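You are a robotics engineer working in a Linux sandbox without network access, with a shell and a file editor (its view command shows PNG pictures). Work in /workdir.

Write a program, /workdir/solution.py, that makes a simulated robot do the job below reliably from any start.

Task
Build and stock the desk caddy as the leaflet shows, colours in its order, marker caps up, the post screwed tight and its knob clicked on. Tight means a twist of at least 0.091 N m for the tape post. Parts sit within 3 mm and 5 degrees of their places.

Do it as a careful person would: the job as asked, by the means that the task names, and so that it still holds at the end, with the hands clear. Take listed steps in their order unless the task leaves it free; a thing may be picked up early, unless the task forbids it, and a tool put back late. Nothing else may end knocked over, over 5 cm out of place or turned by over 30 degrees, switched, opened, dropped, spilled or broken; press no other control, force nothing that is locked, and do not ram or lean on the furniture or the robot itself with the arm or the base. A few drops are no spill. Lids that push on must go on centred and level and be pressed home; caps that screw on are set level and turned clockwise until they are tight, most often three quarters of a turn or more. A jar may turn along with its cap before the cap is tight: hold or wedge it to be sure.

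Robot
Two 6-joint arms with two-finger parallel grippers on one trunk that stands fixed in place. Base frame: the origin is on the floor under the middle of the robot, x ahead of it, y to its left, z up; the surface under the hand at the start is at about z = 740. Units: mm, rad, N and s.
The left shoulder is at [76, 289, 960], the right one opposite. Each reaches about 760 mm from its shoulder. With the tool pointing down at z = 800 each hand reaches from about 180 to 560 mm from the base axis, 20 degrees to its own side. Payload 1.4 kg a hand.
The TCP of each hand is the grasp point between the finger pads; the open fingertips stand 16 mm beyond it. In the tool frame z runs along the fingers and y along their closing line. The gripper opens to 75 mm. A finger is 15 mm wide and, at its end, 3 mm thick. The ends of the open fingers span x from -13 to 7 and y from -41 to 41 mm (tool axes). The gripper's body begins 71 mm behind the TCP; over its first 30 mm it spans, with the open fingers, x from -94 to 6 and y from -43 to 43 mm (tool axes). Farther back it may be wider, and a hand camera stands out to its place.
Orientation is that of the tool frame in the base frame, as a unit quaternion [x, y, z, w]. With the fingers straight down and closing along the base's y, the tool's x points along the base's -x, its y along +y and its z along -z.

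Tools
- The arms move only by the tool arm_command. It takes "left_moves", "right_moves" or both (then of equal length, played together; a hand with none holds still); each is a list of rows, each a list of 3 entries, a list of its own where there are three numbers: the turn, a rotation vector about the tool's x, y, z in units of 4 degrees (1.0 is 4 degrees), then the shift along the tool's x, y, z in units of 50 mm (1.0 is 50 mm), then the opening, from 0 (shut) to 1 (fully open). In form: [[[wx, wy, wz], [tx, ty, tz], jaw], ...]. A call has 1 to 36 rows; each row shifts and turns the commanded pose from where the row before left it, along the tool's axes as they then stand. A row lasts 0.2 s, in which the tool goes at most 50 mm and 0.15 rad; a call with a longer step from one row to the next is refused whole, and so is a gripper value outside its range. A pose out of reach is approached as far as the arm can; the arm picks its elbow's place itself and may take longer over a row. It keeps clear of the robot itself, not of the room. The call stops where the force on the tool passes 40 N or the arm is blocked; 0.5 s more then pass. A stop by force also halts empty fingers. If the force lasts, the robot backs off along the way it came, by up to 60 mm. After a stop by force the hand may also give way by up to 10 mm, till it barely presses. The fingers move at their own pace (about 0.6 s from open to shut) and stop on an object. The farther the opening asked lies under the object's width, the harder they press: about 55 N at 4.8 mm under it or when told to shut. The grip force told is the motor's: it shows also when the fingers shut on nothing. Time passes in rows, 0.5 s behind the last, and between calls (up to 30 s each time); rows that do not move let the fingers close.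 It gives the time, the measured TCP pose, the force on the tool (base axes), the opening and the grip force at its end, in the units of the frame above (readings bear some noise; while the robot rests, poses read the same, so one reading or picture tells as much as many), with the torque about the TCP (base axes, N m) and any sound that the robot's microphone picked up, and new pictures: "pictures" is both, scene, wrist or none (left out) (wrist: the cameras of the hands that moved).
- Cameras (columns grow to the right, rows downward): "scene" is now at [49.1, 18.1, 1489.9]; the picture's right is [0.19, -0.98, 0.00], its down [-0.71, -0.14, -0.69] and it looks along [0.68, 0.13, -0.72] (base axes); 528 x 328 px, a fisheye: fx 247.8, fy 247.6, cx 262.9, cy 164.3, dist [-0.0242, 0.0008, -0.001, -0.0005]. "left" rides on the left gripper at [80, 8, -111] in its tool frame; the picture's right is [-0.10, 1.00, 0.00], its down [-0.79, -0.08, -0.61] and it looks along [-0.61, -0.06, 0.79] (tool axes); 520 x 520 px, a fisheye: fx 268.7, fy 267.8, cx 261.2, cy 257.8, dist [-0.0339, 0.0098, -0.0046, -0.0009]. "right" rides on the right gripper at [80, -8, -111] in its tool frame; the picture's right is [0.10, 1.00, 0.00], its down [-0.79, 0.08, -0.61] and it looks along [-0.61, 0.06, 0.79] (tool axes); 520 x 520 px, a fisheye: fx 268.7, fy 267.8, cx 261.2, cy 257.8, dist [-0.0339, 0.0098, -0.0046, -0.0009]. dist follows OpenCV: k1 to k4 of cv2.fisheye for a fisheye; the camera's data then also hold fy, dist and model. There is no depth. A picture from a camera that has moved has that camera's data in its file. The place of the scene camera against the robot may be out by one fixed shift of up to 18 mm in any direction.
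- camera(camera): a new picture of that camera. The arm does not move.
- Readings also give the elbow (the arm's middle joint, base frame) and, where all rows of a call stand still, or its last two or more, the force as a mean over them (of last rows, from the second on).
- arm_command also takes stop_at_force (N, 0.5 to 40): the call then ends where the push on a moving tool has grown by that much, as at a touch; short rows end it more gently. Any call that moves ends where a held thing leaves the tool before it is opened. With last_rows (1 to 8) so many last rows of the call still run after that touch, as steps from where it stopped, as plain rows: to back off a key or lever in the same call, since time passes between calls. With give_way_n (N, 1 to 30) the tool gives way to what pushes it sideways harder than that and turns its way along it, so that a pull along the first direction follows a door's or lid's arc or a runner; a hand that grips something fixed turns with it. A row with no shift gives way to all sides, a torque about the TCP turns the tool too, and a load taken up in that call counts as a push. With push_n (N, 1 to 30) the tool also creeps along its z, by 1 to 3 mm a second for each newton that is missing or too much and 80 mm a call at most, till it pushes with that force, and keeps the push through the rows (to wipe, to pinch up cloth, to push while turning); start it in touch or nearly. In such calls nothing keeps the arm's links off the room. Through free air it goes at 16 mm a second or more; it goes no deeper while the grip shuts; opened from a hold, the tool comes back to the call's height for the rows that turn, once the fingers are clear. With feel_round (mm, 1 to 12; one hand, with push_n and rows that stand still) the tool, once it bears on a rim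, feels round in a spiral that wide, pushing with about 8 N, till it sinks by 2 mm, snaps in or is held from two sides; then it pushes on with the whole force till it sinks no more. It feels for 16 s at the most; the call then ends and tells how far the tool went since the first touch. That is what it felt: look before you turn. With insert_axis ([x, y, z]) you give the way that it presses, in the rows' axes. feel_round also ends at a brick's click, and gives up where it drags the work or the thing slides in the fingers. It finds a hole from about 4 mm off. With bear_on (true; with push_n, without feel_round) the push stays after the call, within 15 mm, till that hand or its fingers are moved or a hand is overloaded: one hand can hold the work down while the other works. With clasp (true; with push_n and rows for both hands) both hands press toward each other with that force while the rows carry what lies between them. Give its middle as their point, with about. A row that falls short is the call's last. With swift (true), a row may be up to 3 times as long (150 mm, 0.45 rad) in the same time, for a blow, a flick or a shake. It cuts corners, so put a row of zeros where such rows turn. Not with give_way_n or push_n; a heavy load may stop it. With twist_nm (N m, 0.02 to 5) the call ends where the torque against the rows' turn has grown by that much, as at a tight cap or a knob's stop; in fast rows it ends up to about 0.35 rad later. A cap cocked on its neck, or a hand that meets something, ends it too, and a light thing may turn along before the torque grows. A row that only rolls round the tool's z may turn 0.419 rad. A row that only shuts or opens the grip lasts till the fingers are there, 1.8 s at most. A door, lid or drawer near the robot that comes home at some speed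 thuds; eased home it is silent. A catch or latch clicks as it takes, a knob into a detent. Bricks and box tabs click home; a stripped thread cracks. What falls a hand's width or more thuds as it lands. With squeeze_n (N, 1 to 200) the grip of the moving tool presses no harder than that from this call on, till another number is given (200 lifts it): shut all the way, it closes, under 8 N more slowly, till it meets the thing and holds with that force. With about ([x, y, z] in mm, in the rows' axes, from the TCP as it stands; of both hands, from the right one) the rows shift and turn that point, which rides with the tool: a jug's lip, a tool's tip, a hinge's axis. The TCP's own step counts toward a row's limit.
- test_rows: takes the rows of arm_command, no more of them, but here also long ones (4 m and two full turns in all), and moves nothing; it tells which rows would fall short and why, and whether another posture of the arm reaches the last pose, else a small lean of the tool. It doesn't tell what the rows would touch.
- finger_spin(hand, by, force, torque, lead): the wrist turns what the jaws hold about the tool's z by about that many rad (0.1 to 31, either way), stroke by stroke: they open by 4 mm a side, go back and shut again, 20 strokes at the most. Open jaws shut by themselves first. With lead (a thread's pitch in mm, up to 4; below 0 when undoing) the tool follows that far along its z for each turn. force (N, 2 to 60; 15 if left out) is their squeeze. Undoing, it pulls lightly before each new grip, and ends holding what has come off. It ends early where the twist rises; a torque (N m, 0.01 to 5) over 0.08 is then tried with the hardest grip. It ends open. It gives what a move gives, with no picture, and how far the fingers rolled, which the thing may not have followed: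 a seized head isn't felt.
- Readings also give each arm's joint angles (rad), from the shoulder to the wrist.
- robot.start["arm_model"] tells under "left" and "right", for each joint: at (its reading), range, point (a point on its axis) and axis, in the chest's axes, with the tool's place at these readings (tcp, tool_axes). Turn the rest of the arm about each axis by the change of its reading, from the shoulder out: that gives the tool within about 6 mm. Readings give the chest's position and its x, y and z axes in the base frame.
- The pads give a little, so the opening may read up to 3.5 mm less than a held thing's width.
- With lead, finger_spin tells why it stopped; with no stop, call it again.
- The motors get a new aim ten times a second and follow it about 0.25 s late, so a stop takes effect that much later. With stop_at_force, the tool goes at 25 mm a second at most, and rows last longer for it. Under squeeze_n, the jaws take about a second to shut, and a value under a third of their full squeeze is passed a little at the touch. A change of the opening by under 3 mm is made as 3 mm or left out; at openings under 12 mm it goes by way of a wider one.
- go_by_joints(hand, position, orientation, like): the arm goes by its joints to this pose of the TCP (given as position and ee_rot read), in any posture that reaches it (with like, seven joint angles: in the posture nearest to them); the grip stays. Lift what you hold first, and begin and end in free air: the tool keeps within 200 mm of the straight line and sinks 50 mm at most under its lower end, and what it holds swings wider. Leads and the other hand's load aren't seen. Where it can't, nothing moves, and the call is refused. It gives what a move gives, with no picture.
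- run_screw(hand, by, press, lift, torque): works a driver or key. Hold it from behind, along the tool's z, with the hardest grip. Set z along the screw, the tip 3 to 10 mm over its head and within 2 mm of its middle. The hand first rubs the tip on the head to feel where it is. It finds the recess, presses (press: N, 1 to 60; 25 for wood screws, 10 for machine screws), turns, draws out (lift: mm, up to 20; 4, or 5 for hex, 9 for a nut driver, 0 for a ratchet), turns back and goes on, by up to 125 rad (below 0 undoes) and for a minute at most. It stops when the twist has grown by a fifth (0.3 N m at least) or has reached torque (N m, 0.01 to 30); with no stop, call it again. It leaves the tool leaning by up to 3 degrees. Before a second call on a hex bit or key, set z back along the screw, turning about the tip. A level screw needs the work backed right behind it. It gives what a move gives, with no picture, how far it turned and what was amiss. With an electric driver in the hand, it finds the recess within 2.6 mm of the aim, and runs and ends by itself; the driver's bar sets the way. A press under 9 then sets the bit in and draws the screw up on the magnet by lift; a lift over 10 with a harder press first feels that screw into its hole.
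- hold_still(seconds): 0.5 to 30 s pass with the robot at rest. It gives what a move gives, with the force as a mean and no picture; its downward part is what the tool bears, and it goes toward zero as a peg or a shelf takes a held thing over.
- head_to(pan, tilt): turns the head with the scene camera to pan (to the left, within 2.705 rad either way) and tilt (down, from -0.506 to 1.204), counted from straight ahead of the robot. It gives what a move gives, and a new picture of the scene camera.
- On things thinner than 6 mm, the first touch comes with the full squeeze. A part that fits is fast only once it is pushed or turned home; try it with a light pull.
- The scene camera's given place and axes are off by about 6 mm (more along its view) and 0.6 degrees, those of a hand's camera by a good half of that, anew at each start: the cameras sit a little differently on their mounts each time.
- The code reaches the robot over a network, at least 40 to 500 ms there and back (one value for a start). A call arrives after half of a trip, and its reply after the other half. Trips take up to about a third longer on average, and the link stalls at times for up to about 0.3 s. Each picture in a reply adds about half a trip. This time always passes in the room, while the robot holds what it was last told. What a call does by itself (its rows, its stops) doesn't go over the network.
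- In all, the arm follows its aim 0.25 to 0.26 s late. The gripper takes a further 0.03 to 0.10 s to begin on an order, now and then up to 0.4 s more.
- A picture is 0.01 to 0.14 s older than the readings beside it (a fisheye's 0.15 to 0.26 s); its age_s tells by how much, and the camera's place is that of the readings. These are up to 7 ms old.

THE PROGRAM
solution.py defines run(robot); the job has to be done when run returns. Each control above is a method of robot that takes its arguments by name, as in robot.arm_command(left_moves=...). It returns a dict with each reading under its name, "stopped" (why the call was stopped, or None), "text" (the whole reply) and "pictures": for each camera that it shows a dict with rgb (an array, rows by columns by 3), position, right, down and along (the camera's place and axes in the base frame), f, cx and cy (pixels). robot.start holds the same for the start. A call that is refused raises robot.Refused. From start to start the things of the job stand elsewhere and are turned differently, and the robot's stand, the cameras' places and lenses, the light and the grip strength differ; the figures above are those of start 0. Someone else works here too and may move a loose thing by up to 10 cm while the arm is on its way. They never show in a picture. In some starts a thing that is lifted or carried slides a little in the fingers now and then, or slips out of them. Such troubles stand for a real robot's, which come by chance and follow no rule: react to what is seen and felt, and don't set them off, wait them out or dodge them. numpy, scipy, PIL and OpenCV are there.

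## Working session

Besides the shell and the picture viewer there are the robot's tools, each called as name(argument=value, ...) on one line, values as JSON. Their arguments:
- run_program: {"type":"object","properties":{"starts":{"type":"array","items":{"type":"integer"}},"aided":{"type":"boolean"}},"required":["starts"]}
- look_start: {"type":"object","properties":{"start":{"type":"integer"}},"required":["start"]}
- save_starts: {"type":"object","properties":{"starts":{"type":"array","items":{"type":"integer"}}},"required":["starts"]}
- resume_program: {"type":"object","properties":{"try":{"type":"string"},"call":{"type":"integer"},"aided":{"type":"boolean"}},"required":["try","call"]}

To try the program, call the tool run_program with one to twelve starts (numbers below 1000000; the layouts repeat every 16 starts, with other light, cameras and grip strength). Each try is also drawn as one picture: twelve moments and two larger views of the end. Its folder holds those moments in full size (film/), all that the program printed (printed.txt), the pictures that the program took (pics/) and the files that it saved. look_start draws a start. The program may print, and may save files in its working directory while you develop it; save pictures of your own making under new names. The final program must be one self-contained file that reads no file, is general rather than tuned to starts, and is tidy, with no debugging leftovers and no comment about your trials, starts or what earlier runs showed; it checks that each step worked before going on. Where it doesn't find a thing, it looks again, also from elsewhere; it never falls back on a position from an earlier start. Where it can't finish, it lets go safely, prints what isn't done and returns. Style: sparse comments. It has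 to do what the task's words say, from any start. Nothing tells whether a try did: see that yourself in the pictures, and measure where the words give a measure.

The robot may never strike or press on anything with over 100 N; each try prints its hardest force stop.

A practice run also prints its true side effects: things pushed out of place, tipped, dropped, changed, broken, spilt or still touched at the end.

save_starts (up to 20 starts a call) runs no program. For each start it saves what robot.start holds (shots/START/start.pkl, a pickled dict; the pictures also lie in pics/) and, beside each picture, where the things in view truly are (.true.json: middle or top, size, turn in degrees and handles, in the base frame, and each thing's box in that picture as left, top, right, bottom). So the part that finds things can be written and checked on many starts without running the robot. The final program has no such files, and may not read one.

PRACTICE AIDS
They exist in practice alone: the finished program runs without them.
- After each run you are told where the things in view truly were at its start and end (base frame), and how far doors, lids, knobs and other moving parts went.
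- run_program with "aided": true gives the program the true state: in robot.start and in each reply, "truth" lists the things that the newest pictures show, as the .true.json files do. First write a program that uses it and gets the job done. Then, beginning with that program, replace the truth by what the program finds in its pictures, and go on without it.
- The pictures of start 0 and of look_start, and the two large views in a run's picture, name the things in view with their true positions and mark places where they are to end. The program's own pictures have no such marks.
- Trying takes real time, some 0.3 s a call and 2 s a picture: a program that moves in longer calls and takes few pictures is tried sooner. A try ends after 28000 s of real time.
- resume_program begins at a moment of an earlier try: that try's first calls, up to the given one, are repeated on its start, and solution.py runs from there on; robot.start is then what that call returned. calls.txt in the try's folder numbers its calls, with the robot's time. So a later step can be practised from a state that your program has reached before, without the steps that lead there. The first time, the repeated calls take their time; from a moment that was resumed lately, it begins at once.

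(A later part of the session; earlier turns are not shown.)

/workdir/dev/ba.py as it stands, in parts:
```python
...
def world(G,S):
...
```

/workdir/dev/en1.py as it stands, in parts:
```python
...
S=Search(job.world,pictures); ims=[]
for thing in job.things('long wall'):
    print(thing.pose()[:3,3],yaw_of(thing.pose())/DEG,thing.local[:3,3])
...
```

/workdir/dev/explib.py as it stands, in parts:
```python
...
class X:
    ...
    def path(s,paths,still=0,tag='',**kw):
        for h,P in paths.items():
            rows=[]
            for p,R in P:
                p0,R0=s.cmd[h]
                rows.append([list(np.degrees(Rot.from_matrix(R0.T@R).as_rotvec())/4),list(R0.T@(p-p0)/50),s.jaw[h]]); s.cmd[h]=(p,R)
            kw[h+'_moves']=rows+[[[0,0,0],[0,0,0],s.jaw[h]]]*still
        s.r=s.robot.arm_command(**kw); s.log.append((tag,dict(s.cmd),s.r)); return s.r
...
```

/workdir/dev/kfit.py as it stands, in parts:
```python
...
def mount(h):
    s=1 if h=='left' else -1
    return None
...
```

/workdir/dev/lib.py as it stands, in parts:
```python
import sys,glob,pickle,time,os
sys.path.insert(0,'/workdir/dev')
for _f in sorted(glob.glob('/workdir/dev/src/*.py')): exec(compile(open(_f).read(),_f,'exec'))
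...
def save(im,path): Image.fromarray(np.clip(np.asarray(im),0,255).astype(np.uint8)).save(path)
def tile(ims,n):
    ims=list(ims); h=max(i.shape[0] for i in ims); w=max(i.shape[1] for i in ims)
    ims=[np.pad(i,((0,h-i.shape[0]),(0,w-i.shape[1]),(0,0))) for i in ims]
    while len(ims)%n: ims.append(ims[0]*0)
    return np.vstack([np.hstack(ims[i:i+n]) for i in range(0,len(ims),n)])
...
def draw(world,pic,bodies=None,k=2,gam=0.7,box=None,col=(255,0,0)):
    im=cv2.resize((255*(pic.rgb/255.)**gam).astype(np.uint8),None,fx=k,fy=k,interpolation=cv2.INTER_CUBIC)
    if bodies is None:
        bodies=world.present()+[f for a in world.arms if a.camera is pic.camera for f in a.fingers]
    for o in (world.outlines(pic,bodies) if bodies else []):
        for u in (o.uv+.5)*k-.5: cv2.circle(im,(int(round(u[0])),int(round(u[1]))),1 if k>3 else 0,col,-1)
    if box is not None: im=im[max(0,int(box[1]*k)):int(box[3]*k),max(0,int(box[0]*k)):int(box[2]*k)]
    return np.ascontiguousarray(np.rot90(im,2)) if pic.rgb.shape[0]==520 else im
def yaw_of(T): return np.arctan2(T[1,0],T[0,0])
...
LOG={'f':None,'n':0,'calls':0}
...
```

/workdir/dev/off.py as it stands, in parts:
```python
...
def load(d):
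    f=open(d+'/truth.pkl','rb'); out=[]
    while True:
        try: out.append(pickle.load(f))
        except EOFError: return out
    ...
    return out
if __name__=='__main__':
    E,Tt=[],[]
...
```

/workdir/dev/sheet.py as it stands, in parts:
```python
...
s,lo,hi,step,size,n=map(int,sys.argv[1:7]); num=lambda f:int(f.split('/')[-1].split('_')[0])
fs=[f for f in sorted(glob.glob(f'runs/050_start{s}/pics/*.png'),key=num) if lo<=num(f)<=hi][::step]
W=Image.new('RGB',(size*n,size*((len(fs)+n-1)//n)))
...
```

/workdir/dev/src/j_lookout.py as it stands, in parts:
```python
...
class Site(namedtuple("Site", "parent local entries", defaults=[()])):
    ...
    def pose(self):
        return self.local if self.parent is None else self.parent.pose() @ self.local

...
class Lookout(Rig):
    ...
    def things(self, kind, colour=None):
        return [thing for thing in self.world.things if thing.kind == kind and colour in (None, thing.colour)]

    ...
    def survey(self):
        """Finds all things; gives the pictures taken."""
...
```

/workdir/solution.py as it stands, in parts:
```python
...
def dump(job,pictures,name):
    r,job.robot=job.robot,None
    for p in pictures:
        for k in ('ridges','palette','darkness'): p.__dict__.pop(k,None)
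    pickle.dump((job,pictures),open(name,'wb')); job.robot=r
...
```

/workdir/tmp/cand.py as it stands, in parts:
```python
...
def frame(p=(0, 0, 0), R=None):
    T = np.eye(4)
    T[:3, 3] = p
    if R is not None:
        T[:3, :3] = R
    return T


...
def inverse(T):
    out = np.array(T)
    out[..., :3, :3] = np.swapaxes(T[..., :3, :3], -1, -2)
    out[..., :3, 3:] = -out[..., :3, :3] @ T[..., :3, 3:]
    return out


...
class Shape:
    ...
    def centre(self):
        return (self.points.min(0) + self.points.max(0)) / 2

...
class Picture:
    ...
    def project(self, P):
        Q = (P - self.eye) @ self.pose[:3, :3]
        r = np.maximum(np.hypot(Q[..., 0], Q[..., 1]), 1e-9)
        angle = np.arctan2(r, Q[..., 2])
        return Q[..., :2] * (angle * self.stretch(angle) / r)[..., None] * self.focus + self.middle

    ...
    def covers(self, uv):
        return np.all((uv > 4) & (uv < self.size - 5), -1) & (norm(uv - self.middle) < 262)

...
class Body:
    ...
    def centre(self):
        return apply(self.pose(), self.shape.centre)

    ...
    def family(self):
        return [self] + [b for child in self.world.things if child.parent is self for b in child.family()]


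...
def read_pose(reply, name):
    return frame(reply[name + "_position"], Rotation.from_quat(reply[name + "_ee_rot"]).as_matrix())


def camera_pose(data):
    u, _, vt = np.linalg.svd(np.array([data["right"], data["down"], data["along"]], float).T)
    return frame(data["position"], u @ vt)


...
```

```bash
cd /workdir; cat dev/src/i_rig.py; sed -n 1,75p dev/src/f_arm.py
```

```text
# ---------------------------------------------------------------- the robot

HEAD_TILT = 1.05


def tool_pose(side, place, yaw=0.0, lean=0.0, roll=0.0):
    """A pose of the left hand, or its mirror image for the right: turned, leaning forward and rolled by so many degrees."""
    return frame(np.multiply(place, (1, side, 1)), rot(Z, side * yaw * DEG) @ rot(Y, -lean * DEG) @ rot(X, -side * roll * DEG) @ DOWN)


ASIDE, SHOWING = ((190, 500, 1010), 50), ((370, 90, 1010), 0, 20)


class Rig:
    """Moves the arms and takes pictures, keeping the estimate up to date."""

    def __init__(self, robot):
        self.robot, self.world = robot, World()
        self.arms = [Arm(self.world, name, robot.start) for name in ("left", "right")]
        self.head, self.sounds, self.errand, self.attempt = None, "", None, 0

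    def call(self, tool, **arguments):
        reply = getattr(self.robot, tool)(**arguments)
        odd(tool, reply); record(self, tool, reply)  #D
        self.sounds += str(reply.get("heard")) * ("heard" in reply)
        for arm in self.arms:
            arm.read(reply)
        if reply["stopped"]:
            for arm in self.arms:
                if arm.name + "_moves" in arguments:
                    self.lose_command(arm)
        for arm in self.arms:
            if arm.held and (arm.width < arm.grasp.width / 2 - 1 or "left the tool" in str(reply["stopped"]) and arm.name + "_moves" in arguments):
                thing, arm.held = arm.held, None
                thing.parent, thing.local, thing.known = None, shifted(thing.pose(), (TABLE - thing.lowest()) * Z), False
                raise Trouble(f"the {thing} has slipped out of the hand")
        return reply

    def lose_command(self, arm):
        """After a stop the robot goes on from about where the hand is."""
        arm.command = linkage(arm.side, arm.q)[0]

    def other(self, arm):
        return self.arms[arm is self.arms[0]]

    def look(self, arm=None):
        """Takes in a picture of a hand's camera, or of the head's."""
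        if arm:
            reply = self.call("arm_command", **{arm.name + "_moves": arm.rows([arm.command])}, pictures="wrist")
            picture = Picture(reply["pictures"][arm.name], arm.camera)
        else:
            data = (self.robot.camera(camera="scene") if self.head else self.call("head_to", pan=0, tilt=HEAD_TILT))["pictures"]["scene"]
            self.head = self.head or Body(self.world, "camera", None, None, camera_pose(data), loose(11, 11, 0.6, 0.6))
            picture = Picture(data, self.head)
        snap(self, picture)  #D
        self.world.look(picture)
        show(self, picture)  #D
        return picture

    def sync(self, arm):
        """Makes the commanded pose exactly known again; the hand has to be in free air."""
        here = linkage(arm.side, np.clip(arm.q + arm.trim, JOINT_LOW + 0.01, JOINT_HIGH - 0.01))[0]
        with suppress(self.robot.Refused):
            self.call("go_by_joints", hand=arm.name, position=here[:3, 3].tolist(), orientation=Rotation.from_matrix(here[:3, :3]).as_quat().tolist())
            arm.command, arm.push = here, np.zeros(6)

    def play(self, arm, rows, **options):
        """Runs rows; False if the robot has stopped them."""
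        for i in range(0, len(rows), 36):
            if self.call("arm_command", **{arm.name + "_moves": rows[i:i + 36]}, **options)["stopped"]:
                return False
        return True

    def follow(self, arm, qs, free=True, newtons=0.0):
        """Takes the joints through a series of angles, one row each."""
        done = self.play(arm, arm.rows(arm.lead(qs, newtons)) + arm.rows([arm.command]))
        if done and free and np.abs(arm.aim - arm.q).max() > 0.06:
            note("SHORT", (arm.aim - arm.q) * 1000)  #D
            self.lose_command(arm)
            arm.berth += 4
            return False
        if done and free:
            arm.learn()
        return done

    def trace(self, arm, tools, free=True, newtons=0.0):
        return self.follow(arm, arm.joints_to(np.array(tools))[0], free, newtons)

    def line(self, arm, tool, stride=12.0, free=True):
        """Moves the tool straight to a pose, slowing down at the end."""
        start = arm.pose()
        step = twist(inverse(start) @ tool)
        length = max(norm(step[:3]), 250 * norm(step[3:]), 0.1)
        left = np.r_[np.arange(9, length, stride)[::-1], 5, 2.5, 1, 0]
        return self.trace(arm, [blend(tool, start, t) for t in left[left < length] / length], free)

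    def settle(self, arm, tool):
        for tolerance in (1.5, 2, 3, 6):
            if not self.line(arm, tool, 8):
                break
            note("   settle", arm.pose()[:3, 3] - tool[:3, 3])  #D
            if norm(arm.pose()[:3, 3] - tool[:3, 3]) < tolerance:
                return
        raise Trouble(f"the {arm.name} hand has met something")

    def bodies(self, arm):
        """The convex bodies that go with a hand as it moves."""
        load = carried(arm.held, arm.held.local) if arm.held else []
        return hand_solids(arm.width if arm.held else max(arm.width, arm.jaw)) + load

    def travel(self, arm, tool, alone=True):
        """Takes the tool to a pose, round everything in the way."""
        if alone:
            self.step_aside(self.other(arm))
        self.errand = arm, tool
        self.sync(arm)
        goal = arm.joints_to(tool)[0]
        path = plan_path(arm, goal, self.bodies(arm))
        if path is None:
            raise Trouble(f"no free way for the {arm.name} hand")
        ending = goal + np.outer((0.45, 0.2, 0.07, 0), np.r_[[arm.angles()], path][-2] - goal)
        if not self.follow(arm, np.r_[path[:-1], ending]):
            raise Trouble(f"the {arm.name} hand was stopped on its way")

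    def note_mishap(self):
        if self.errand:
            self.errand[0].mishaps.append(self.errand[1])
        self.errand = None

    def forget_mishaps(self):
        self.errand = None
        for arm in self.arms:
            arm.mishaps.clear()

    def is_aside(self, arm):
        return norm(arm.pose()[:3, 3] - tool_pose(arm.side, *ASIDE)[:3, 3]) < 40

    def step_aside(self, arm):
        if not self.is_aside(arm):
            self.sync(arm)
            path = plan_path(arm, arm.joints_to(tool_pose(arm.side, *ASIDE))[0], self.bodies(arm))
            if path is None or not self.follow(arm, path):
                raise Trouble(f"the {arm.name} hand can't get out of the way")

    def set_jaw(self, arm, opening, squeeze=200):
        arm.jaw = float(opening)
        self.play(arm, arm.rows([arm.command] * (5 if squeeze < 200 else 2)), squeeze_n=squeeze)

    def relax(self, arm):
        """Takes the command back to where the hand is, so that it presses on nothing."""
        arm.push = np.zeros(6)
        self.play(arm, arm.rows([linkage(arm.side, arm.q + arm.trim)[0]]))
# ---------------------------------------------------------------- the arms

FRICTION_BAND = np.array([4.6, 14.5, 8, 5.3, 7.2, 7.4]) * 1e-3
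STIFFNESS = np.array([80.0, 80, 80, 40, 15, 15])
OFFSETS, FLEX, PLAY, STAND, WANDER = (slice(6 * i, 6 * i + 6) for i in range(5))
WANDER_SPREAD = np.array([0.08, 0.05, 0.05, 0.1, 0.08, 0.08]) * DEG
BALL_RADIUS = 48.0
BALL = Solid(BALL_RADIUS * unit(grid(*[(-1, 0, 1)] * 3)))


def read_pose(reply, name):
    return frame(reply[name + "_position"], Rotation.from_quat(reply[name + "_ee_rot"]).as_matrix())


def camera_pose(data):
    u, _, vt = np.linalg.svd(np.array([data["right"], data["down"], data["along"]], float).T)
    return frame(data["position"], u @ vt)


class Arm:
    """Where a hand truly is: its joint readings, corrected by errors that the pictures reveal."""

    def __init__(self, world, name, start):
        self.world, self.name, self.side = world, name, 1 if name == "left" else -1
        self.errors = np.zeros(30)
        self.errors[FLEX] = np.array([0, 0.04, 0.04, 0.5, 0.9, 0]) * DEG
        self.errors[PLAY] = np.array([-0.16, -0.04, 0, 0, -0.04, -0.05]) * DEG
        self.at = world.enrol(self, np.r_[np.array([1, 1, 1, 2.5, 2, 2.5, 0, 0.06, 0.08, 0.25, 0.6, 0.5]) * DEG,
                                          np.full(6, 0.03 * DEG), loose(9, 9, 0.5, 0.01), WANDER_SPREAD])
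        self.lag, self.push, self.trim, self.band = np.zeros(6), np.zeros(6), np.zeros(6), FRICTION_BAND
        self.command, self.jaw, self.held, self.grasp, self.berth = read_pose(start, name), FULL_OPENING, None, None, 2.0
        self.mishaps = []
        self.q = self.aim = joints_for(self.side, self.command)[0]
        mount = inverse(read_pose(start, name)) @ camera_pose(start["pictures"][name])
        self.camera = Body(world, "camera", None, self, mount, loose(2.8, 2.8, 0.35, 0.35))
        self.fingers = [Body(world, kind, None, self, np.eye(4)) for kind in ("left finger", "right finger")]
        self.palm = Body(world, "palm", None, self, np.eye(4))
        self.read(start)
        world.arms.append(self)

    def read(self, reply):
        q = joints_for(self.side, read_pose(reply, self.name))[0]
        self.lag = np.clip(self.lag + (q - self.q) / 0.003, -1, 1)
        self.unsettle(np.exp(-np.maximum(np.abs(q - self.q) - 0.001, 0) / 0.02))
        self.q, self.width = q, reply[self.name + "_gripper_width"]
        self.force, self.torque = np.array(reply[self.name + "_force"]), np.array(reply[self.name + "_wrist_torque"])
        self.grip = reply[self.name + "_grip_force"]  #D
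        for finger, sign in zip(self.fingers, (-1, 1)):
            finger.local = frame(sign * self.width / 2 * Y)
        self.cached = None

    def unsettle(self, kept, more=1.0):
        at = slice(self.at.start + WANDER.start, self.at.stop)
        self.errors[WANDER] *= kept
        self.world.forget(at, kept * np.ones(6), more * WANDER_SPREAD * np.sqrt(1 - kept ** 2))
        self.cached = None

    def nudge(self, d):
        self.errors += d
        self.cached = None

    def stand(self):
        return frame(shoulder(self.side)) @ motion(self.errors[STAND]) @ frame(-shoulder(self.side))

    def bias(self, q):
        return self.errors[OFFSETS] + self.errors[FLEX] * joint_loads(self.side, q)

    def true_pose(self, q):
        return self.stand() @ linkage(self.side, q + self.bias(q))[0]

    def joints_to(self, T):
        """The angles at which the tool truly has this pose, and the stretch left."""
        q, spare = joints_for(self.side, inverse(self.stand()) @ T)
        return q - self.bias(q - self.bias(q)), spare
```

```bash
cd /workdir; cat dev/src/e_world.py
```

```text
# ---------------------------------------------------------------- the estimate of all poses


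def loose(xy, z, tilt, yaw):
    """The spread of a pose, in mm and degrees."""
    return np.array([xy, xy, z, tilt * DEG, tilt * DEG, yaw * DEG])


Match = namedtuple("Match", "edges colour share count fits")
REACHES = (3.5, 2.5, 2, 2)  # how many pixels away edges are sought, round by round
ENOUGH_SPOTS = 12  # with fewer spots in view, colour gets less say against the edges
SWELL = 0.25  # by how many pixels a whole outline may look too fat or too thin


class Body:
    """Something with a pose relative to its parent (the room, if there is none)."""

    def __init__(self, world, kind, colour=None, parent=None, local=None, spread=None):
        self.world, self.kind, self.colour = world, kind, colour
        self.parent, self.local = parent, np.eye(4) if local is None else local
        self.at = None if spread is None else world.enrol(self, spread)
        self.known, self.misses, self.match = local is not None, 0, None

    def __str__(self):
        return f"{self.colour} {self.kind}" if self.kind in ("roll", "memo", "marker") else self.kind

    @property
    def shape(self):
        return SHAPES[self.kind]

    def pose(self):
        return self.local if self.parent is None else self.parent.pose() @ self.local

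    def centre(self):
        return apply(self.pose(), self.shape.centre)

    def lowest(self):
        return apply(self.pose(), self.shape.points)[:, 2].min()

    def jacobian(self):
        """How the body moves about the origin with each figure of the estimate."""
        J = np.zeros((6, len(self.world.covariance))) if self.parent is None else self.parent.jacobian()
        if self.at is not None:
            J[:, self.at] += adjoint(frame(self.pose()[:3, 3], None if self.parent is None else self.parent.pose()[:3, :3]))
        return J

    def nudge(self, d):
        self.local = frame(self.local[:3, 3] + d[:3], rot(d[3:], 1.0) @ self.local[:3, :3])

    def put(self, parent, local, spread):
        self.parent, self.local, self.known, self.misses = parent, local, True, 0
        self.world.forget(self.at, 0.0, spread)

    def loosen(self, spread, about=None):
        """Allows for a motion against the parent, about the body's origin or about a point in the parent's axes."""
        root = adjoint(frame(np.zeros(3) if about is None else about - self.local[:3, 3])) * spread
        self.world.covariance[self.at, self.at] += root @ root.T
        return root @ root.T

    def root(self):
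        return self.parent.root() if isinstance(self.parent, Body) else self

    def family(self):
        return [self] + [b for child in self.world.things if child.parent is self for b in child.family()]


class Outline:
    """The edges and colour spots of a body that one picture should show."""

    def __init__(self, body, picture, pose=None):
        self.body, pose = body, body.pose() if pose is None else pose
        eye = apply(inverse(pose), picture.eye)
        stride = max(1, int(norm(eye - body.shape.centre) / 300))
        self.points, self.directions, self.outward = body.shape.contour(eye)[::stride].swapaxes(0, 1)
        self.spots = body.shape.facing_spots(eye)

    def measure(self, picture, pose=None):
        pose = self.body.pose() if pose is None else pose
        W = apply(pose, self.points)
        self.uv, self.flow = picture.flow(W)
        along = picture.project(W + 0.5 * self.directions @ pose[:3, :3].T) - self.uv
        self.normals = unit(along)[:, ::-1] * (-1, 1)
        self.length = np.minimum(2.5 * norm(along), 1)
        self.rows = np.einsum("ni,nij->nj", self.normals, self.flow)
        self.swell = (unit(self.rows[:, :3]) * unit(self.outward @ pose[:3, :3].T)).sum(1)
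        self.spot_uv, self.spot_flow = picture.flow(apply(pose, self.spots))
        return self

    def judge(self, picture, least):
        self.measure(picture)
        offsets, weights = picture.edges_near(self.uv, self.normals, np.full(len(self.uv), 2.0))
        edges = np.average((np.abs(offsets) < 0.9) & (weights > 0.25), weights=self.length + 1e-6)
        colour = picture.likeness(self.body.colour, self.spot_uv).mean() if len(self.spots) >= 3 else 0.5
        return Match(edges, colour, self.share, len(self.points), edges + 0.25 * colour > least)


def climb(views, covariance, rng):
    """The small motion, within a spread, that best lays outlines on their pictures; and how well edges and colours agree."""
    values, vectors = np.linalg.eigh(covariance)
    root, lines = vectors * np.sqrt(np.maximum(values, 0)), []
    for picture, outlines in views:
        uv, flow, normals = (np.concatenate([getattr(o, name) for o in outlines]) for name in ("uv", "flow", "normals"))
        some = rng.permutation(len(uv))[:260 // len(views)]
        lines.append((picture, uv[some], flow[some] @ root, normals[some]))
    spots = [(picture, o.body.colour, o.spot_uv, o.spot_flow @ root) for picture, outlines in views for o in outlines if len(o.spots)]
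    count, flow = sum(len(s[2]) for s in spots) + 1e-9, np.concatenate([line[2] for line in lines])

    def evidence(z):
        def moved(uv, flow):
            return uv + (z @ flow.reshape(-1, 6).T).reshape(len(z), -1, 2)
        edges = sum(picture.ridge_at(moved(uv, f), normals).sum(1) for picture, uv, f, normals in lines)
        colour = sum(picture.likeness(c, moved(uv, f)).sum(1) for picture, c, uv, f in spots)
        return edges / len(flow), np.zeros(len(z)) + colour / count

    def merit(z):
        return np.dot((1, 0.4 * min(1, count / ENOUGH_SPOTS)), evidence(z)) - 0.003 * (z * z).sum(1)

    gains, axes = np.linalg.eigh(np.einsum("nij,nik->jk", flow, flow) / len(flow))
    pixels = np.sqrt(np.maximum(gains, 1e-9))
    z = 1.3 * rng.normal(size=(int(np.clip(30 * np.prod(1 + pixels / 2), 100, 6000)), 6))
    z[0] = 0
    z = z[np.argsort(-merit(z))[:4 + len(z) // 250]]
    for step in np.geomspace(2.5, 0.35, 14):
        tries = z[:, None] + (rng.normal(size=(len(z), 14, 6)) * np.minimum(step / pixels, 0.5) * 0.7) @ axes.T
        tries[:, 0] = z
        merits = merit(tries.reshape(-1, 6)).reshape(len(z), -1)
        z = tries[np.arange(len(z)), merits.argmax(1)]
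    z = z[merits.max(1).argmax()]
    return (root @ z, *np.ravel(evidence(z[None])))


class World:
    """A Kalman filter over the errors of the arms and cameras and the poses of all things, fed by edges."""

    def __init__(self):
        self.covariance, self.members = np.zeros((0, 0)), []
        self.things, self.arms, self.back_wall = [], [], np.inf
        self.rng = np.random.default_rng(0)

    def enrol(self, member, spread):
        at = slice(len(self.covariance), len(self.covariance) + len(spread))
        self.covariance = block_diag(self.covariance, np.diag(np.square(spread)))
        self.members.append(member)
        return at

    def forget(self, at, kept, spread):
        self.covariance[at] *= np.reshape(kept, (-1, 1))
        self.covariance[:, at] *= kept
        self.covariance[at, at] += np.diag(np.square(spread))

    def shift(self, change, picture):
        for member in self.members:
            member.nudge(change[member.at])
        picture.aim()

    def add(self, kind, colour, parent=None, local=None, spread=loose(1, 1, 1, 1)):
        self.things.append(Body(self, kind, colour, parent, local, spread))
        return self.things[-1]

    def present(self):
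        return [thing for thing in self.things if thing.known and thing.root().known]

    def blockers(self, picture, without=()):
        """All convex bodies that can hide something: their owner, the body, its pose and a margin."""
        out = [(thing, solid, pose, 0.4) for thing in self.present() if thing not in without
               for pose in [thing.pose()] for solid in thing.shape.solids]
        return out + picture.robot

    def visible(self, picture, W, owners, blockers):
        seen = picture.covers(picture.project(W))
        sight, distance = unit(W - picture.eye), norm(W - picture.eye)
        for owner, solid, pose, grow in blockers:
            to = apply(pose, solid.centre) - picture.eye
            reach = solid.radius + 2 * grow
            cone = np.sqrt(to @ to - reach ** 2) if to @ to > reach ** 2 else -np.inf
            near = np.flatnonzero(seen & (sight @ to > cone) & (distance > norm(to) - reach))
            if len(near):
                back = inverse(pose)
                margin = np.where(owners[near] == id(owner), -0.3, grow)[:, None]
                seen[near] &= ~solid.hides(apply(back, picture.eye), apply(back, W[near]), margin)
        return seen

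    def outlines(self, picture, bodies, blockers=None):
        """What should be seen of some bodies."""
        outlines = [Outline(body, picture) for body in bodies]
        if not outlines:
            return []
        sets = [apply(o.body.pose(), np.r_[o.points, o.spots]) for o in outlines]
        owners = np.concatenate([np.full(len(P), id(o.body)) for P, o in zip(sets, outlines)])
        seen = self.visible(picture, np.concatenate(sets), owners, self.blockers(picture) if blockers is None else blockers)
        for o, keep in zip(outlines, np.split(seen, np.cumsum([len(P) for P in sets]))):
            n = len(o.points)
            o.share = keep[:n].sum() / max(n, 1)
            o.points, o.directions, o.outward, o.spots = o.points[keep[:n]], o.directions[keep[:n]], o.outward[keep[:n]], o.spots[keep[n:]]
        return [o.measure(picture) for o in outlines if len(o.points) >= 6]

    def relative(self, picture, outlines):
        camera = picture.camera.jacobian()
        return np.concatenate([o.body.jacobian() - camera for o in outlines])

    def blur(self, outlines, reference):
        """How many pixels each outline may be off against a camera or another body."""
        J = reference.jacobian()
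        S = [o.body.jacobian() - J for o in outlines]
        return np.array([np.sqrt(abs(np.mean(((o.rows @ (s @ self.covariance @ s.T)) * o.rows).sum(1)))) for o, s in zip(outlines, S)])

    def rough_fit(self, picture, outlines):
        """The change of the estimate that lays outlines on the picture as one rigid group with the first."""
        S = self.relative(picture, outlines[:1])
        spread = S @ self.covariance @ S.T
        move = climb([(picture, outlines)], spread, self.rng)[0]
        return self.covariance @ S.T @ np.linalg.lstsq(spread, move, rcond=1e-14)[0]

    def fine_fit(self, picture, outlines, change, reaches):
        """Fits outlines to their nearest edges; returns the change of the estimate and its new covariance."""
        S = self.relative(picture, outlines)
        cross = self.covariance @ S.T
        about = [adjoint(frame(apply(o.body.pose(), o.points.mean(0)))) * np.r_[[1] * 3, [0.5 / o.body.shape.radius] * 3]
                 * norm(o.body.centre() - picture.eye) / 2000 for o in outlines]
        slack = block_diag(*[a @ a.T for a in about])
        total = S @ cross + slack
        splits = np.cumsum([len(o.points) for o in outlines])[:-1]
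        for reach in reaches:
            uv, normals = np.concatenate([o.measure(picture).uv for o in outlines]), np.concatenate([o.normals for o in outlines])
            found = picture.edges_near(uv, normals, np.full(len(uv), reach))
            offsets, weights = (np.split(a, splits) for a in found)
            step = np.zeros((len(outlines), 6))
            for _ in range(3):
                A, b = [], []
                for o, d, w, s in zip(outlines, offsets, weights, step):
                    w = 3.0 * w * o.length / (1 + ((d - o.rows @ s) / (0.3 * reach)) ** 2) ** 2
                    weighted = o.rows.T * w - np.outer(o.rows.T @ (w * o.swell), w * o.swell) / (w @ o.swell ** 2 + SWELL ** -2)
                    A.append(weighted @ o.rows)
                    b.append(weighted @ d)
                A = block_diag(*A)
                gain = np.linalg.inv(np.eye(len(A)) + A @ total)
                pull = gain @ (np.concatenate(b) + A @ S @ change)
                step = (total @ pull - S @ change).reshape(-1, 6)
            self.shift(cross @ pull - change, picture)
            change = cross @ pull
        covariance = self.covariance - cross @ gain @ A @ cross.T
        return change, (covariance + covariance.T) / 2

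    def promise(self, picture, bodies, change):
        """How well some bodies would lie on their edges after a fine fit that sets out from a change of the estimate."""
        self.shift(change, picture)
        outlines = self.outlines(picture, bodies)
        if outlines:
            change = self.fine_fit(picture, outlines, change, REACHES)[0]
        edges = sum(o.judge(picture, 0).edges for o in outlines)
        self.shift(-change, picture)
        return edges

    def fit(self, picture, outlines, rough, least=0.48):
        """Takes in what a picture tells of those outlines that it bears out."""
        bodies, change = [o.body for o in outlines], np.zeros(len(self.covariance))
        if rough:
            starts, held = (change, self.rough_fit(picture, outlines)), bodies[0].root().parent is not None
            change = max(starts, key=lambda start: self.promise(picture, bodies, start)) if held else starts[1]
            self.shift(change, picture)
            outlines = self.outlines(picture, bodies)
        good, reaches = outlines, REACHES
        while good:
            change, covariance = self.fine_fit(picture, good, change, reaches)
            for o in outlines:
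                o.body.match = o.judge(picture, least)
            kept = [o for o in good if o.body.match.fits]
            if len(kept) == len(good):
                self.covariance = covariance
                return True
            good, reaches = kept, (2.5, 2)
        self.shift(-change, picture)
        return False

    def look(self, picture):
        """Updates the estimate from a picture; each thing's match then tells how well it was seen there."""
        fingers = [finger for arm in self.arms if arm.camera is picture.camera and not arm.held and arm.width > 25 for finger in arm.fingers]
        for body in self.things + fingers:
            body.match = None
        picture.robot = [entry for arm in self.arms for entry in arm.blockers(picture)] + [(self, DECK, np.eye(4), 2.0)]
        waiting = self.present() + fingers
        outlines = self.outlines(picture, waiting)
        while outlines:
            blur = self.blur(outlines, picture.camera)
            first = np.argmax([np.sqrt(len(o.points)) / max(b, 1) for o, b in zip(outlines, blur)])
            outlines.insert(0, outlines.pop(first))
            carrier = outlines[0].body.root().parent
            close = self.blur(outlines, outlines[0].body) < (2.5 if blur[first] > 1.2 else 1.2)
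            group = [o for o, near in zip(outlines, close) if near and o.body.root().parent is carrier]
            self.fit(picture, group, blur[first] > 1.2)
            waiting = [o.body for o in outlines if o not in group]
            outlines = self.outlines(picture, waiting)

    def seek(self, picture, body, spread, about=None, least=0.68):
        """Looks for a body in a wider spread, which is taken back if it is not there either."""
        added = body.loosen(spread, about)
        outlines = self.outlines(picture, [part for part in body.family() if part.known])
        if not (outlines and self.fit(picture, outlines, True, least)):
            self.covariance[body.at, body.at] -= added
```

```bash
cd /workdir; sed -n 1,60p dev/dry.py | cut -c1-220; sed -n 75,149p dev/src/f_arm.py; for n in 010_left 014_left 017_left 021_left 028_right 031_right 035_right 039_right; do cut -c1-45 runs/05[56]_start439/pics/$n.json | tr '\n' ' '; echo; done
```

```text
from lib import *
import lib,traceback
lib.record=lambda *a:None
class Mock:
    class Refused(Exception): pass
    def __init__(s,start):
        s.start=start; s.T={n:read_pose(start,n) for n in('left','right')}; s.w={'left':75.,'right':75.}; s.grip=10; s.rows=0; s.calls=0; s.hits=[]
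    def reply(s):
        r={'stopped':None,'heard':'snap'}; s.calls+=1
        for n in s.T:
            r[n+'_position']=s.T[n][:3,3]; r[n+'_ee_rot']=Rotation.from_matrix(s.T[n][:3,:3]).as_quat(); r[n+'_gripper_width']=s.w[n]
            r[n+'_force']=r[n+'_wrist_torque']=(0,0,0.6); r[n+'_grip_force']=0
        return r
    def go_by_joints(s,hand,position,orientation):
        s.T[hand]=frame(position,Rotation.from_quat(orientation).as_matrix()); return s.reply()
    def arm_command(s,**k):
        for n in s.T:
            for w,t,j in k.get(n+'_moves',[]):
                s.T[n]=s.T[n]@frame(np.array(t)*50,rot(np.array(w)*4*DEG,1.0)); s.w[n]=j*75 if j else s.grip; s.rows+=1
        return s.reply()
class Dry(Job):
    def look(s,arm=None): pass
    def sight(s,*a,**k): pass
    def check_seat(s,*a): pass
    def watch_load(s,*a): pass
    def shut_on(s,arm,thing,grasp): s.robot.grip=grasp.width-1; super().shut_on(arm,thing,grasp)
    def follow(s,arm,qs,free=True,newtons=0):
        e=ease(arm,arm.true_pose(np.array(qs)))[0].min()
        if e<-0.16: note('UNREACH',e,traceback.extract_stack()[-3].name); s.warn.append('U%.2f'%e)
        return super().follow(arm,qs,free,0)
def load(n,jitter=None):
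    start=survey_log(16+n)[-1][2]; job=Dry(Mock(start)); job.warn=[]; w=job.world
    for a in job.arms:
        a.band=np.zeros(6); a.learn=lambda:None; a.errors[PLAY]=0
    L=pickle.load(open(f'../tmp/lay{n}.pkl','rb')); todo=list(w.things)
    for k,c,kn,p,l in L:
        t=next(t for t in todo if t.kind==k); todo.remove(t); t.colour=c if k in('roll','memo','marker') else t.colour; t.local=l; t.known=kn
    job.mind_wall(); job.mind_edges(); job.screwed=5.0; return job
ORDER=dict(roll=("purple","orange","black","white"),memo=("yellow","pink"),marker=("red","blue","green"))
lib.checkpoint=lambda *a:None
def run(n,verbose=False,shake=None):
    job=load(n); out=[]; t0=time.time(); LOG['f']=sys.stdout if verbose else None
    if shake: shake(job)
    plan=job.plan
    def logged(*a,**k):
        p=plan(*a,**k); out.append('%s%s%.1f/%d%s'%(p.thing.kind[:2],p.arm.name[0].upper(),p.score,np.degrees(np.arccos(-p.grasp.tool[2,2])),'*'*bool(p.stopover)+'H'*bool(p.takes))); return p
    job.plan=logged
    for arm in job.arms: job.step_aside(arm)
    job.steps=job.list_steps(ORDER)
    for i,step in enumerate(job.steps):
        try:
            job.take_step(i)
        except Trouble as e:
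            out.append('!!%s!!'%str(e).replace('no hand can bring the','NO').replace("can't be had the right way",'LOOP')); t=next(t for t in job.things(step.kind,step.colour) if t not in job.placed.values())
            for a in job.arms:
                a.held=None; a.command=job.robot.T[a.name]=tool_pose(a.side,*ASIDE); a.read(job.robot.reply())
            t.put(job.base,step.site.local,np.zeros(6)); job.placed[i]=t
    try: job.check_caddy(); job.stand_clear()
    except Trouble as e: out.append('!!end %s'%e)
    print(n,'%.0fs'%(time.time()-t0),*[o for i,o in enumerate(out) if ('a' in sys.argv or o[0] in '!a' or '*' in o or float(o[3:].split('/')[0])<1.05) and '-3' not in o],*job.warn,flush=True)

    def state(self):
        if self.cached is None:
            loads = joint_loads(self.side, self.q)
            T, points, axes = linkage(self.side, self.angles() + self.bias(self.q))
            stand = self.stand()
            points, axes = apply(stand, points), axes @ stand[:3, :3].T
            J = np.r_[np.cross(points, axes).T, axes.T]
            self.cached = stand @ T, np.c_[J, J * loads, J * self.lag, adjoint(frame(shoulder(self.side))), J]
        return self.cached

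    def pose(self):
        return self.state()[0]

    def jacobian(self):
        J = np.zeros((6, len(self.world.covariance)))
        J[:, self.at] = self.state()[1]
        return J

    def balls(self, q):
        """The centres of balls that cover the links between the shoulder and the hand."""
        _, P, axes = linkage(self.side, q + self.bias(q))
        elbow, wrist, hand = P[..., 2, :], P[..., 3, :], P[..., 4, :]
        bend = elbow + FOREARM[0] * spin(2, -self.side * q[..., 0]) @ spin(1, q[..., 1] + q[..., 2]) @ X
        centres = [P[..., 1, :] + t * (elbow - P[..., 1, :]) for t in (0.4, 0.6, 0.8, 1)] + [wrist, hand]
        centres += [wrist + t * (bend - wrist) for t in (0.2, 0.4, 0.6, 0.8, 1)] + [hand + 58 * self.side * axes[..., 4, :]]
        return apply(self.stand(), np.stack(centres, -2))

    def solids(self):
        """The convex bodies of the whole arm, each with its owner and pose."""
        hand = [(body, solid, body.pose()) for body in self.fingers + [self.palm] for solid in body.shape.solids]
        return hand + [(self, BALL, frame(centre)) for centre in self.balls(self.q)]

    def blockers(self, picture):
        if picture.camera is self.camera:
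            return [entry + (1.5,) for entry in self.solids() if entry[0] is not self and entry[1] not in CAMERA_SOLIDS]
        return [entry + (4.0,) for entry in self.solids()]

    def mishaps_at(self, tools):
        """How often things have gone wrong lately with the tool about at each of some poses."""
        return sum((norm(tools[:, :3, 3] - T[:3, 3]) < 30) & ((tools[:, :3, :3] * T[:3, :3]).sum((1, 2)) > 2.9) for T in self.mishaps)

    def angles(self):
        """The readings, corrected by the joints' present play."""
        return self.q + self.errors[PLAY] * self.lag + self.errors[WANDER]

    def lead(self, qs, newtons=0.0):
        """The poses to command so that the joints go through these angles in spite of play and friction, pressing down if held up."""
        poses, last = [], self.angles()
        for q in qs:
            self.push = np.where(np.abs(q - last) > 0.0007, np.sign(q - last), 0.6 * self.push)
            self.aim, last = q - self.errors[PLAY] * np.where(np.abs(self.push) == 1, self.push, self.lag) - self.errors[WANDER], q
            T, points, axes = linkage(self.side, q)
            strain = newtons * np.cross(axes, points - T[:3, 3])[:, 2] / 1000 / STIFFNESS
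            poses.append(linkage(self.side, np.clip(self.aim + self.band * self.push + self.trim + strain, JOINT_LOW, JOINT_HIGH))[0])
        return poses

    def learn(self):
        """Adapts the allowance for friction to where a free move has ended."""
        with open("learn.pkl", "ab") as f: pickle.dump((LOG["calls"], self.side, self.aim, self.q, self.push, self.band, self.trim), f)  #D
        miss = np.clip(self.aim - self.q, -0.01, 0.01) * (np.abs(self.push) == 1)
        self.band = np.clip(self.band + 0.04 * miss * self.push, 0.5 * FRICTION_BAND, 2 * FRICTION_BAND)
        self.trim += 0.04 * miss

    def rows(self, poses):
        """The rows that take the command through these poses."""
        rows = []
        for T in poses:
            start, step = self.command, twist(inverse(self.command) @ T)
            count = int(max(norm(step[:3]) / 49, norm(step[3:]) / 0.147)) + 1
            for k in range(count):
                following = blend(start, T, (k + 1) / count)
                step, self.command = twist(inverse(self.command) @ following), following
                rows.append([(step[3:] / (4 * DEG)).tolist(), (step[:3] / 50).tolist(), self.jaw / FULL_OPENING])
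        return rows
{"position": [259.5, 424.9, 1071.8], "right": {"position": [260.1, 424.8, 1071.0], "right": 
{"position": [359.1, 454.5, 1019.7], "right": {"position": [354.0, 443.3, 1027.8], "right": 
{"position": [314.7, 123.1, 1055.0], "right": {"position": [312.4, 119.0, 1060.5], "right": 
{"position": [250.0, 221.1, 1056.8], "right": {"position": [249.5, 213.7, 1061.3], "right": 
{"position": [259.4, -423.0, 1071.1], "right" {"position": [258.7, -424.6, 1072.0], "right" 
{"position": [345.9, -448.0, 1032.4], "right" 
{"position": [312.3, -115.7, 1059.6], "right" {"position": [312.7, -129.3, 1062.7], "right" 
{"position": [248.4, -215.7, 1059.5], "right" {"position": [248.7, -223.3, 1062.4], "right" 
```

```bash
cd /workdir; cat > dev/replay.py <<'EOF'
# Replays the pictures of an unlogged try through the program, as long as it asks for the same cameras.
import sys,json; sys.path.insert(0,'/workdir/dev')
from lib import *
import lib
lib.record=lambda *a:None; lib.snap=lambda *a:None; lib.show=lambda *a:None; lib.checkpoint=lambda *a:None
class Done(Exception): pass
def data(path):
    d=json.load(open(path[:-4]+'.json')); d['rgb']=np.array(Image.open(path).convert('RGB')); return d
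class Replay:
    class Refused(Exception): pass
    def __init__(s,folder,start):
        s.todo=[p for p in sorted(glob.glob(folder+'/pics/*.png')) if '/000_' not in p]; s.start=start
        s.T={n:read_pose(start,n) for n in('left','right')}; s.w={'left':75.,'right':75.}
        s.mount={n:inverse(s.T[n])@camera_pose(start['pictures'][n]) for n in s.T}
    def take(s,n):
        if not s.todo[0].endswith(n+'.png'): raise Done(s.todo[0]+' not '+n)
        print('   picture',s.todo[0].split('/')[-1]); return data(s.todo.pop(0))
    def reply(s,pictures={}):
        r={'stopped':None,'pictures':pictures}; LOG['calls']+=1
        for n in s.T:
            T=camera_pose(pictures[n])@inverse(s.mount[n]) if n in pictures else s.T[n]
            r[n+'_position']=T[:3,3]; r[n+'_ee_rot']=Rotation.from_matrix(T[:3,:3]).as_quat(); r[n+'_gripper_width']=s.w[n]
            r[n+'_force']=r[n+'_wrist_torque']=(0,0,0.6); r[n+'_grip_force']=0
        return r
    def go_by_joints(s,hand,position,orientation):
        s.T[hand]=frame(position,Rotation.from_quat(orientation).as_matrix()); return s.reply()
    def head_to(s,**k): return s.reply({'scene':s.take('scene')})
    camera=head_to
    def arm_command(s,**k):
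        P={}
        for n in s.T:
            for w,t,j in k.get(n+'_moves',[]):
                s.T[n]=s.T[n]@frame(np.array(t)*50,rot(np.array(w)*4*DEG,1.0)); s.w[n]=j*75
            if n+'_moves' in k and k.get('pictures'): P[n]=s.take(n)
        return s.reply(P)
class Re(Job):
    def follow(s,arm,qs,free=True,newtons=0): return super().follow(arm,qs,False,0)
def job_of(folder,n):
    job=Re(Replay(folder,pickle.load(open(f'/workdir/shots/{n}/start.pkl','rb'))))
    for a in job.arms: a.band=np.zeros(6)
    return job
if __name__=='__main__':
    LOG['f']=sys.stdout; job=job_of(sys.argv[1],sys.argv[2]); job.world.rng=np.random.default_rng(int(sys.argv[3]))
    pictures=job.survey()
    for t in job.things('long wall'): print(t.pose()[:3,3],yaw_of(t.pose())/DEG,t.local[:3,3])
    job.robot=None; job.__class__=Job
    pickle.dump((job,pictures),open('/workdir/tmp/replay.pkl','wb'))
EOF
ls shots | head -3; ls shots | wc -l
```

```text
0
1
10
16
```

save_starts(starts=[439])

```text
shots/439: start.pkl, pics/000_scene.true.json, pics/000_right.true.json, pics/000_left.true.json
```

```bash
cd /workdir; python dev/replay.py runs/055_start439 439 0 2>&1 | cut -c1-200; for d in runs/055_start439 runs/056_start439 shots/439; do cut -c1-150 $d/pics/000_left.json; echo; done
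```

```text
   picture 006_scene.png
[5] find leaflet (72.1)
[5] find base (59.2)
[5] find long rack (23.3)
[5] find cross rack (22.9)
[5] find marker rack ()
[5] find plate (42.2)
   picture 010_left.png
   picture 014_left.png
   picture 017_left.png
   picture 021_left.png
   picture 028_right.png
   picture 031_right.png
   picture 035_right.png
   picture 039_right.png
[33] find marker rack (41.2)
[33] find memo (52.6 48.9)
[33] find knob (62.5)
[33] find post (36.5)
[33] find roll (61.5 54.5 48.9 37.8)
[33] ends post 24.98 2.21
[33] ends long wall -6.18 -0.00
[33] ends long wall 0.04 4.60
   picture 046_right.png
   picture 050_right.png
   picture 058_left.png
   picture 061_left.png
[47] ends long wall -18.99 -9.31
[423.28  21.27 743.9 ] -97.24645169379636 [ -0.31 -21.38   3.96]
[381.69  27.73 743.9 ] 82.46689766375374 [ 0.84 20.69  3.96]
{"position": [194.2, 456.7, 1066.6], "right": [0.0922, 0.9957, 0.0107], "down": [0.7918, -0.0798, 0.6057], "along": [0.6039, -0.0474, -0.7956], "f": 2

{"position": [194.2, 456.7, 1066.6], "right": [0.0922, 0.9957, 0.0107], "down": [0.7918, -0.0798, 0.6057], "along": [0.6039, -0.0474, -0.7956], "f": 2

{"position": [194.2, 456.7, 1066.6], "right": [0.0922, 0.9957, 0.0107], "down": [0.7918, -0.0798, 0.6057], "along": [0.6039, -0.0474, -0.7956], "f": 2
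```

```bash
cd /workdir; cat > dev/re2.py <<'EOF'
from replay import *
ims=[]
def sh(job,p):
    rack=job.things('long rack')[0]
    if rack.known:
        print('     ',rack.pose()[:3,3],[fmt(t.match) for t in rack.family()],'base',job.base.pose()[:3,3],fmt(job.base.match))
        uv=p.project(rack.centre())
        if p.covers(uv): ims.append(draw(job.world,p,k=3,box=(uv[0]-100,uv[1]-80,uv[0]+100,uv[1]+80)))
LOG['f']=sys.stdout; job=job_of(sys.argv[1],sys.argv[2]); job.world.rng=np.random.default_rng(int(sys.argv[3]))
look=job.world.look
def l(p): look(p); sh(job,p)
job.world.look=l
job.survey()
save(tile(ims,3),'/workdir/tmp/a.png')
EOF
cd dev; python re2.py ../runs/055_start439 439 0 | cut -c1-220
```

```text
   picture 006_scene.png
[5] find leaflet (72.1)
[5] find base (59.2)
[5] find long rack (23.3)
[5] find cross rack (22.9)
[5] find marker rack ()
[5] find plate (42.2)
      [404.27  20.45 740.  ] ['<e0.78 c0.44 s0.63 n198>', '<e0.64 c0.85 s0.79 n165>', '<e0.60 c0.85 s0.79 n165>'] base [566.21 -78.73 740.  ] <e0.93 c0.93 s1.00 n372>
   picture 010_left.png
      [406.22  21.47 739.94] ['<e0.82 c0.78 s0.56 n371>', '<e0.58 c0.86 s0.58 n255>', '<e0.56 c0.87 s0.44 n194>'] base [567.28 -79.97 740.01] <e0.95 c0.90 s0.96 n376>
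   picture 014_left.png
      [404.99  24.37 739.84] ['<e0.56 c0.65 s0.65 n430>', '<e0.60 c0.91 s0.68 n297>', '<e0.67 c0.94 s0.67 n295>'] base [564.71 -80.27 740.01] <e0.91 c0.91 s0.98 n385>
   picture 017_left.png
      [405.3   24.63 739.86] ['<e0.86 c0.84 s0.34 n215>', '<e0.64 c0.80 s0.49 n209>', '<e0.78 c0.73 s0.31 n129>'] base [565.42 -80.58 739.99] <e0.99 c0.92 s0.86 n676>
   picture 021_left.png
      [405.28  24.82 739.86] ['<e0.77 c0.50 s0.42 n281>', '<e0.62 c0.76 s0.46 n205>', '<e0.71 c0.81 s0.33 n148>'] base [565.31 -80.63 739.99] <e0.99 c0.92 s0.48 n380>
   picture 028_right.png
      [402.64  25.94 739.85] ['<e0.50 c0.20 s0.41 n272>', '<e0.48 c0.95 s0.41 n178>', '<e0.47 c0.50 s0.24 n106>'] base [561.91 -80.34 740.02] <e0.97 c0.92 s0.84 n659>
   picture 031_right.png
      [401.49  25.62 739.86] ['<e0.51 c0.83 s0.50 n287>', '<e0.74 c0.90 s0.81 n244>', '<e0.50 c0.94 s0.67 n292>'] base [561.12 -80.12 739.92] <e0.74 c0.92 s1.00 n785>
   picture 035_right.png
      [402.36  25.86 739.88] ['<e0.53 c0.23 s0.25 n145>', '<e0.52 c0.50 s0.43 n192>', '<e0.31 c0.50 s0.05 n21 NO>'] base [561.99 -80.26 739.88] <e0.98 c0.81 s1.00 n744>
   picture 039_right.png
      [402.46  25.84 739.86] ['<e0.41 c0.12 s0.26 n169 NO>', '<e0.49 c0.84 s0.43 n191>', '<e0.43 c0.50 s0.20 n89>'] base [562.08 -80.06 739.92] <e0.96 c0.93 s0.81 n602>
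[33] find marker rack (41.2)
[33] find memo (52.6 48.9)
[33] find knob (62.5)
[33] find post (36.5)
[33] find roll (61.5 54.5 48.9 37.8)
[33] ends post 24.98 2.21
[33] ends long wall -6.18 -0.00
[33] ends long wall 0.04 4.60
   picture 046_right.png
      [402.4   25.2  739.81] ['<e0.64 c0.41 s0.49 n326>', '<e0.45 c0.81 s0.70 n310>', '<e0.41 c0.88 s0.69 n306>'] base [561.85 -80.87 739.8 ] <e0.98 c0.93 s0.91 n677>
   picture 050_right.png
      [402.19  24.98 739.93] ['<e0.57 c0.42 s0.40 n266>', '<e0.48 c0.82 s0.69 n305>', '<e0.42 c0.69 s0.72 n316>'] base [561.7  -81.12 739.78] <e1.00 c0.70 s0.55 n340>
   picture 058_left.png
      [402.13  24.49 739.98] ['<e0.72 c0.45 s0.39 n244>', '<e0.55 c0.47 s0.70 n293>', '<e0.47 c0.34 s0.77 n321>'] base [561.63 -81.82 739.82] <e0.81 c0.87 s1.00 n785>
   picture 061_left.png
      [402.11  24.28 739.94] ['<e0.77 c0.43 s0.52 n341>', '<e0.48 c0.56 s0.73 n327>', '<e0.43 c0.75 s0.74 n332>'] base [561.57 -81.96 739.79] <e0.94 c0.90 s0.90 n706>
[47] ends long wall -18.99 -9.31
```

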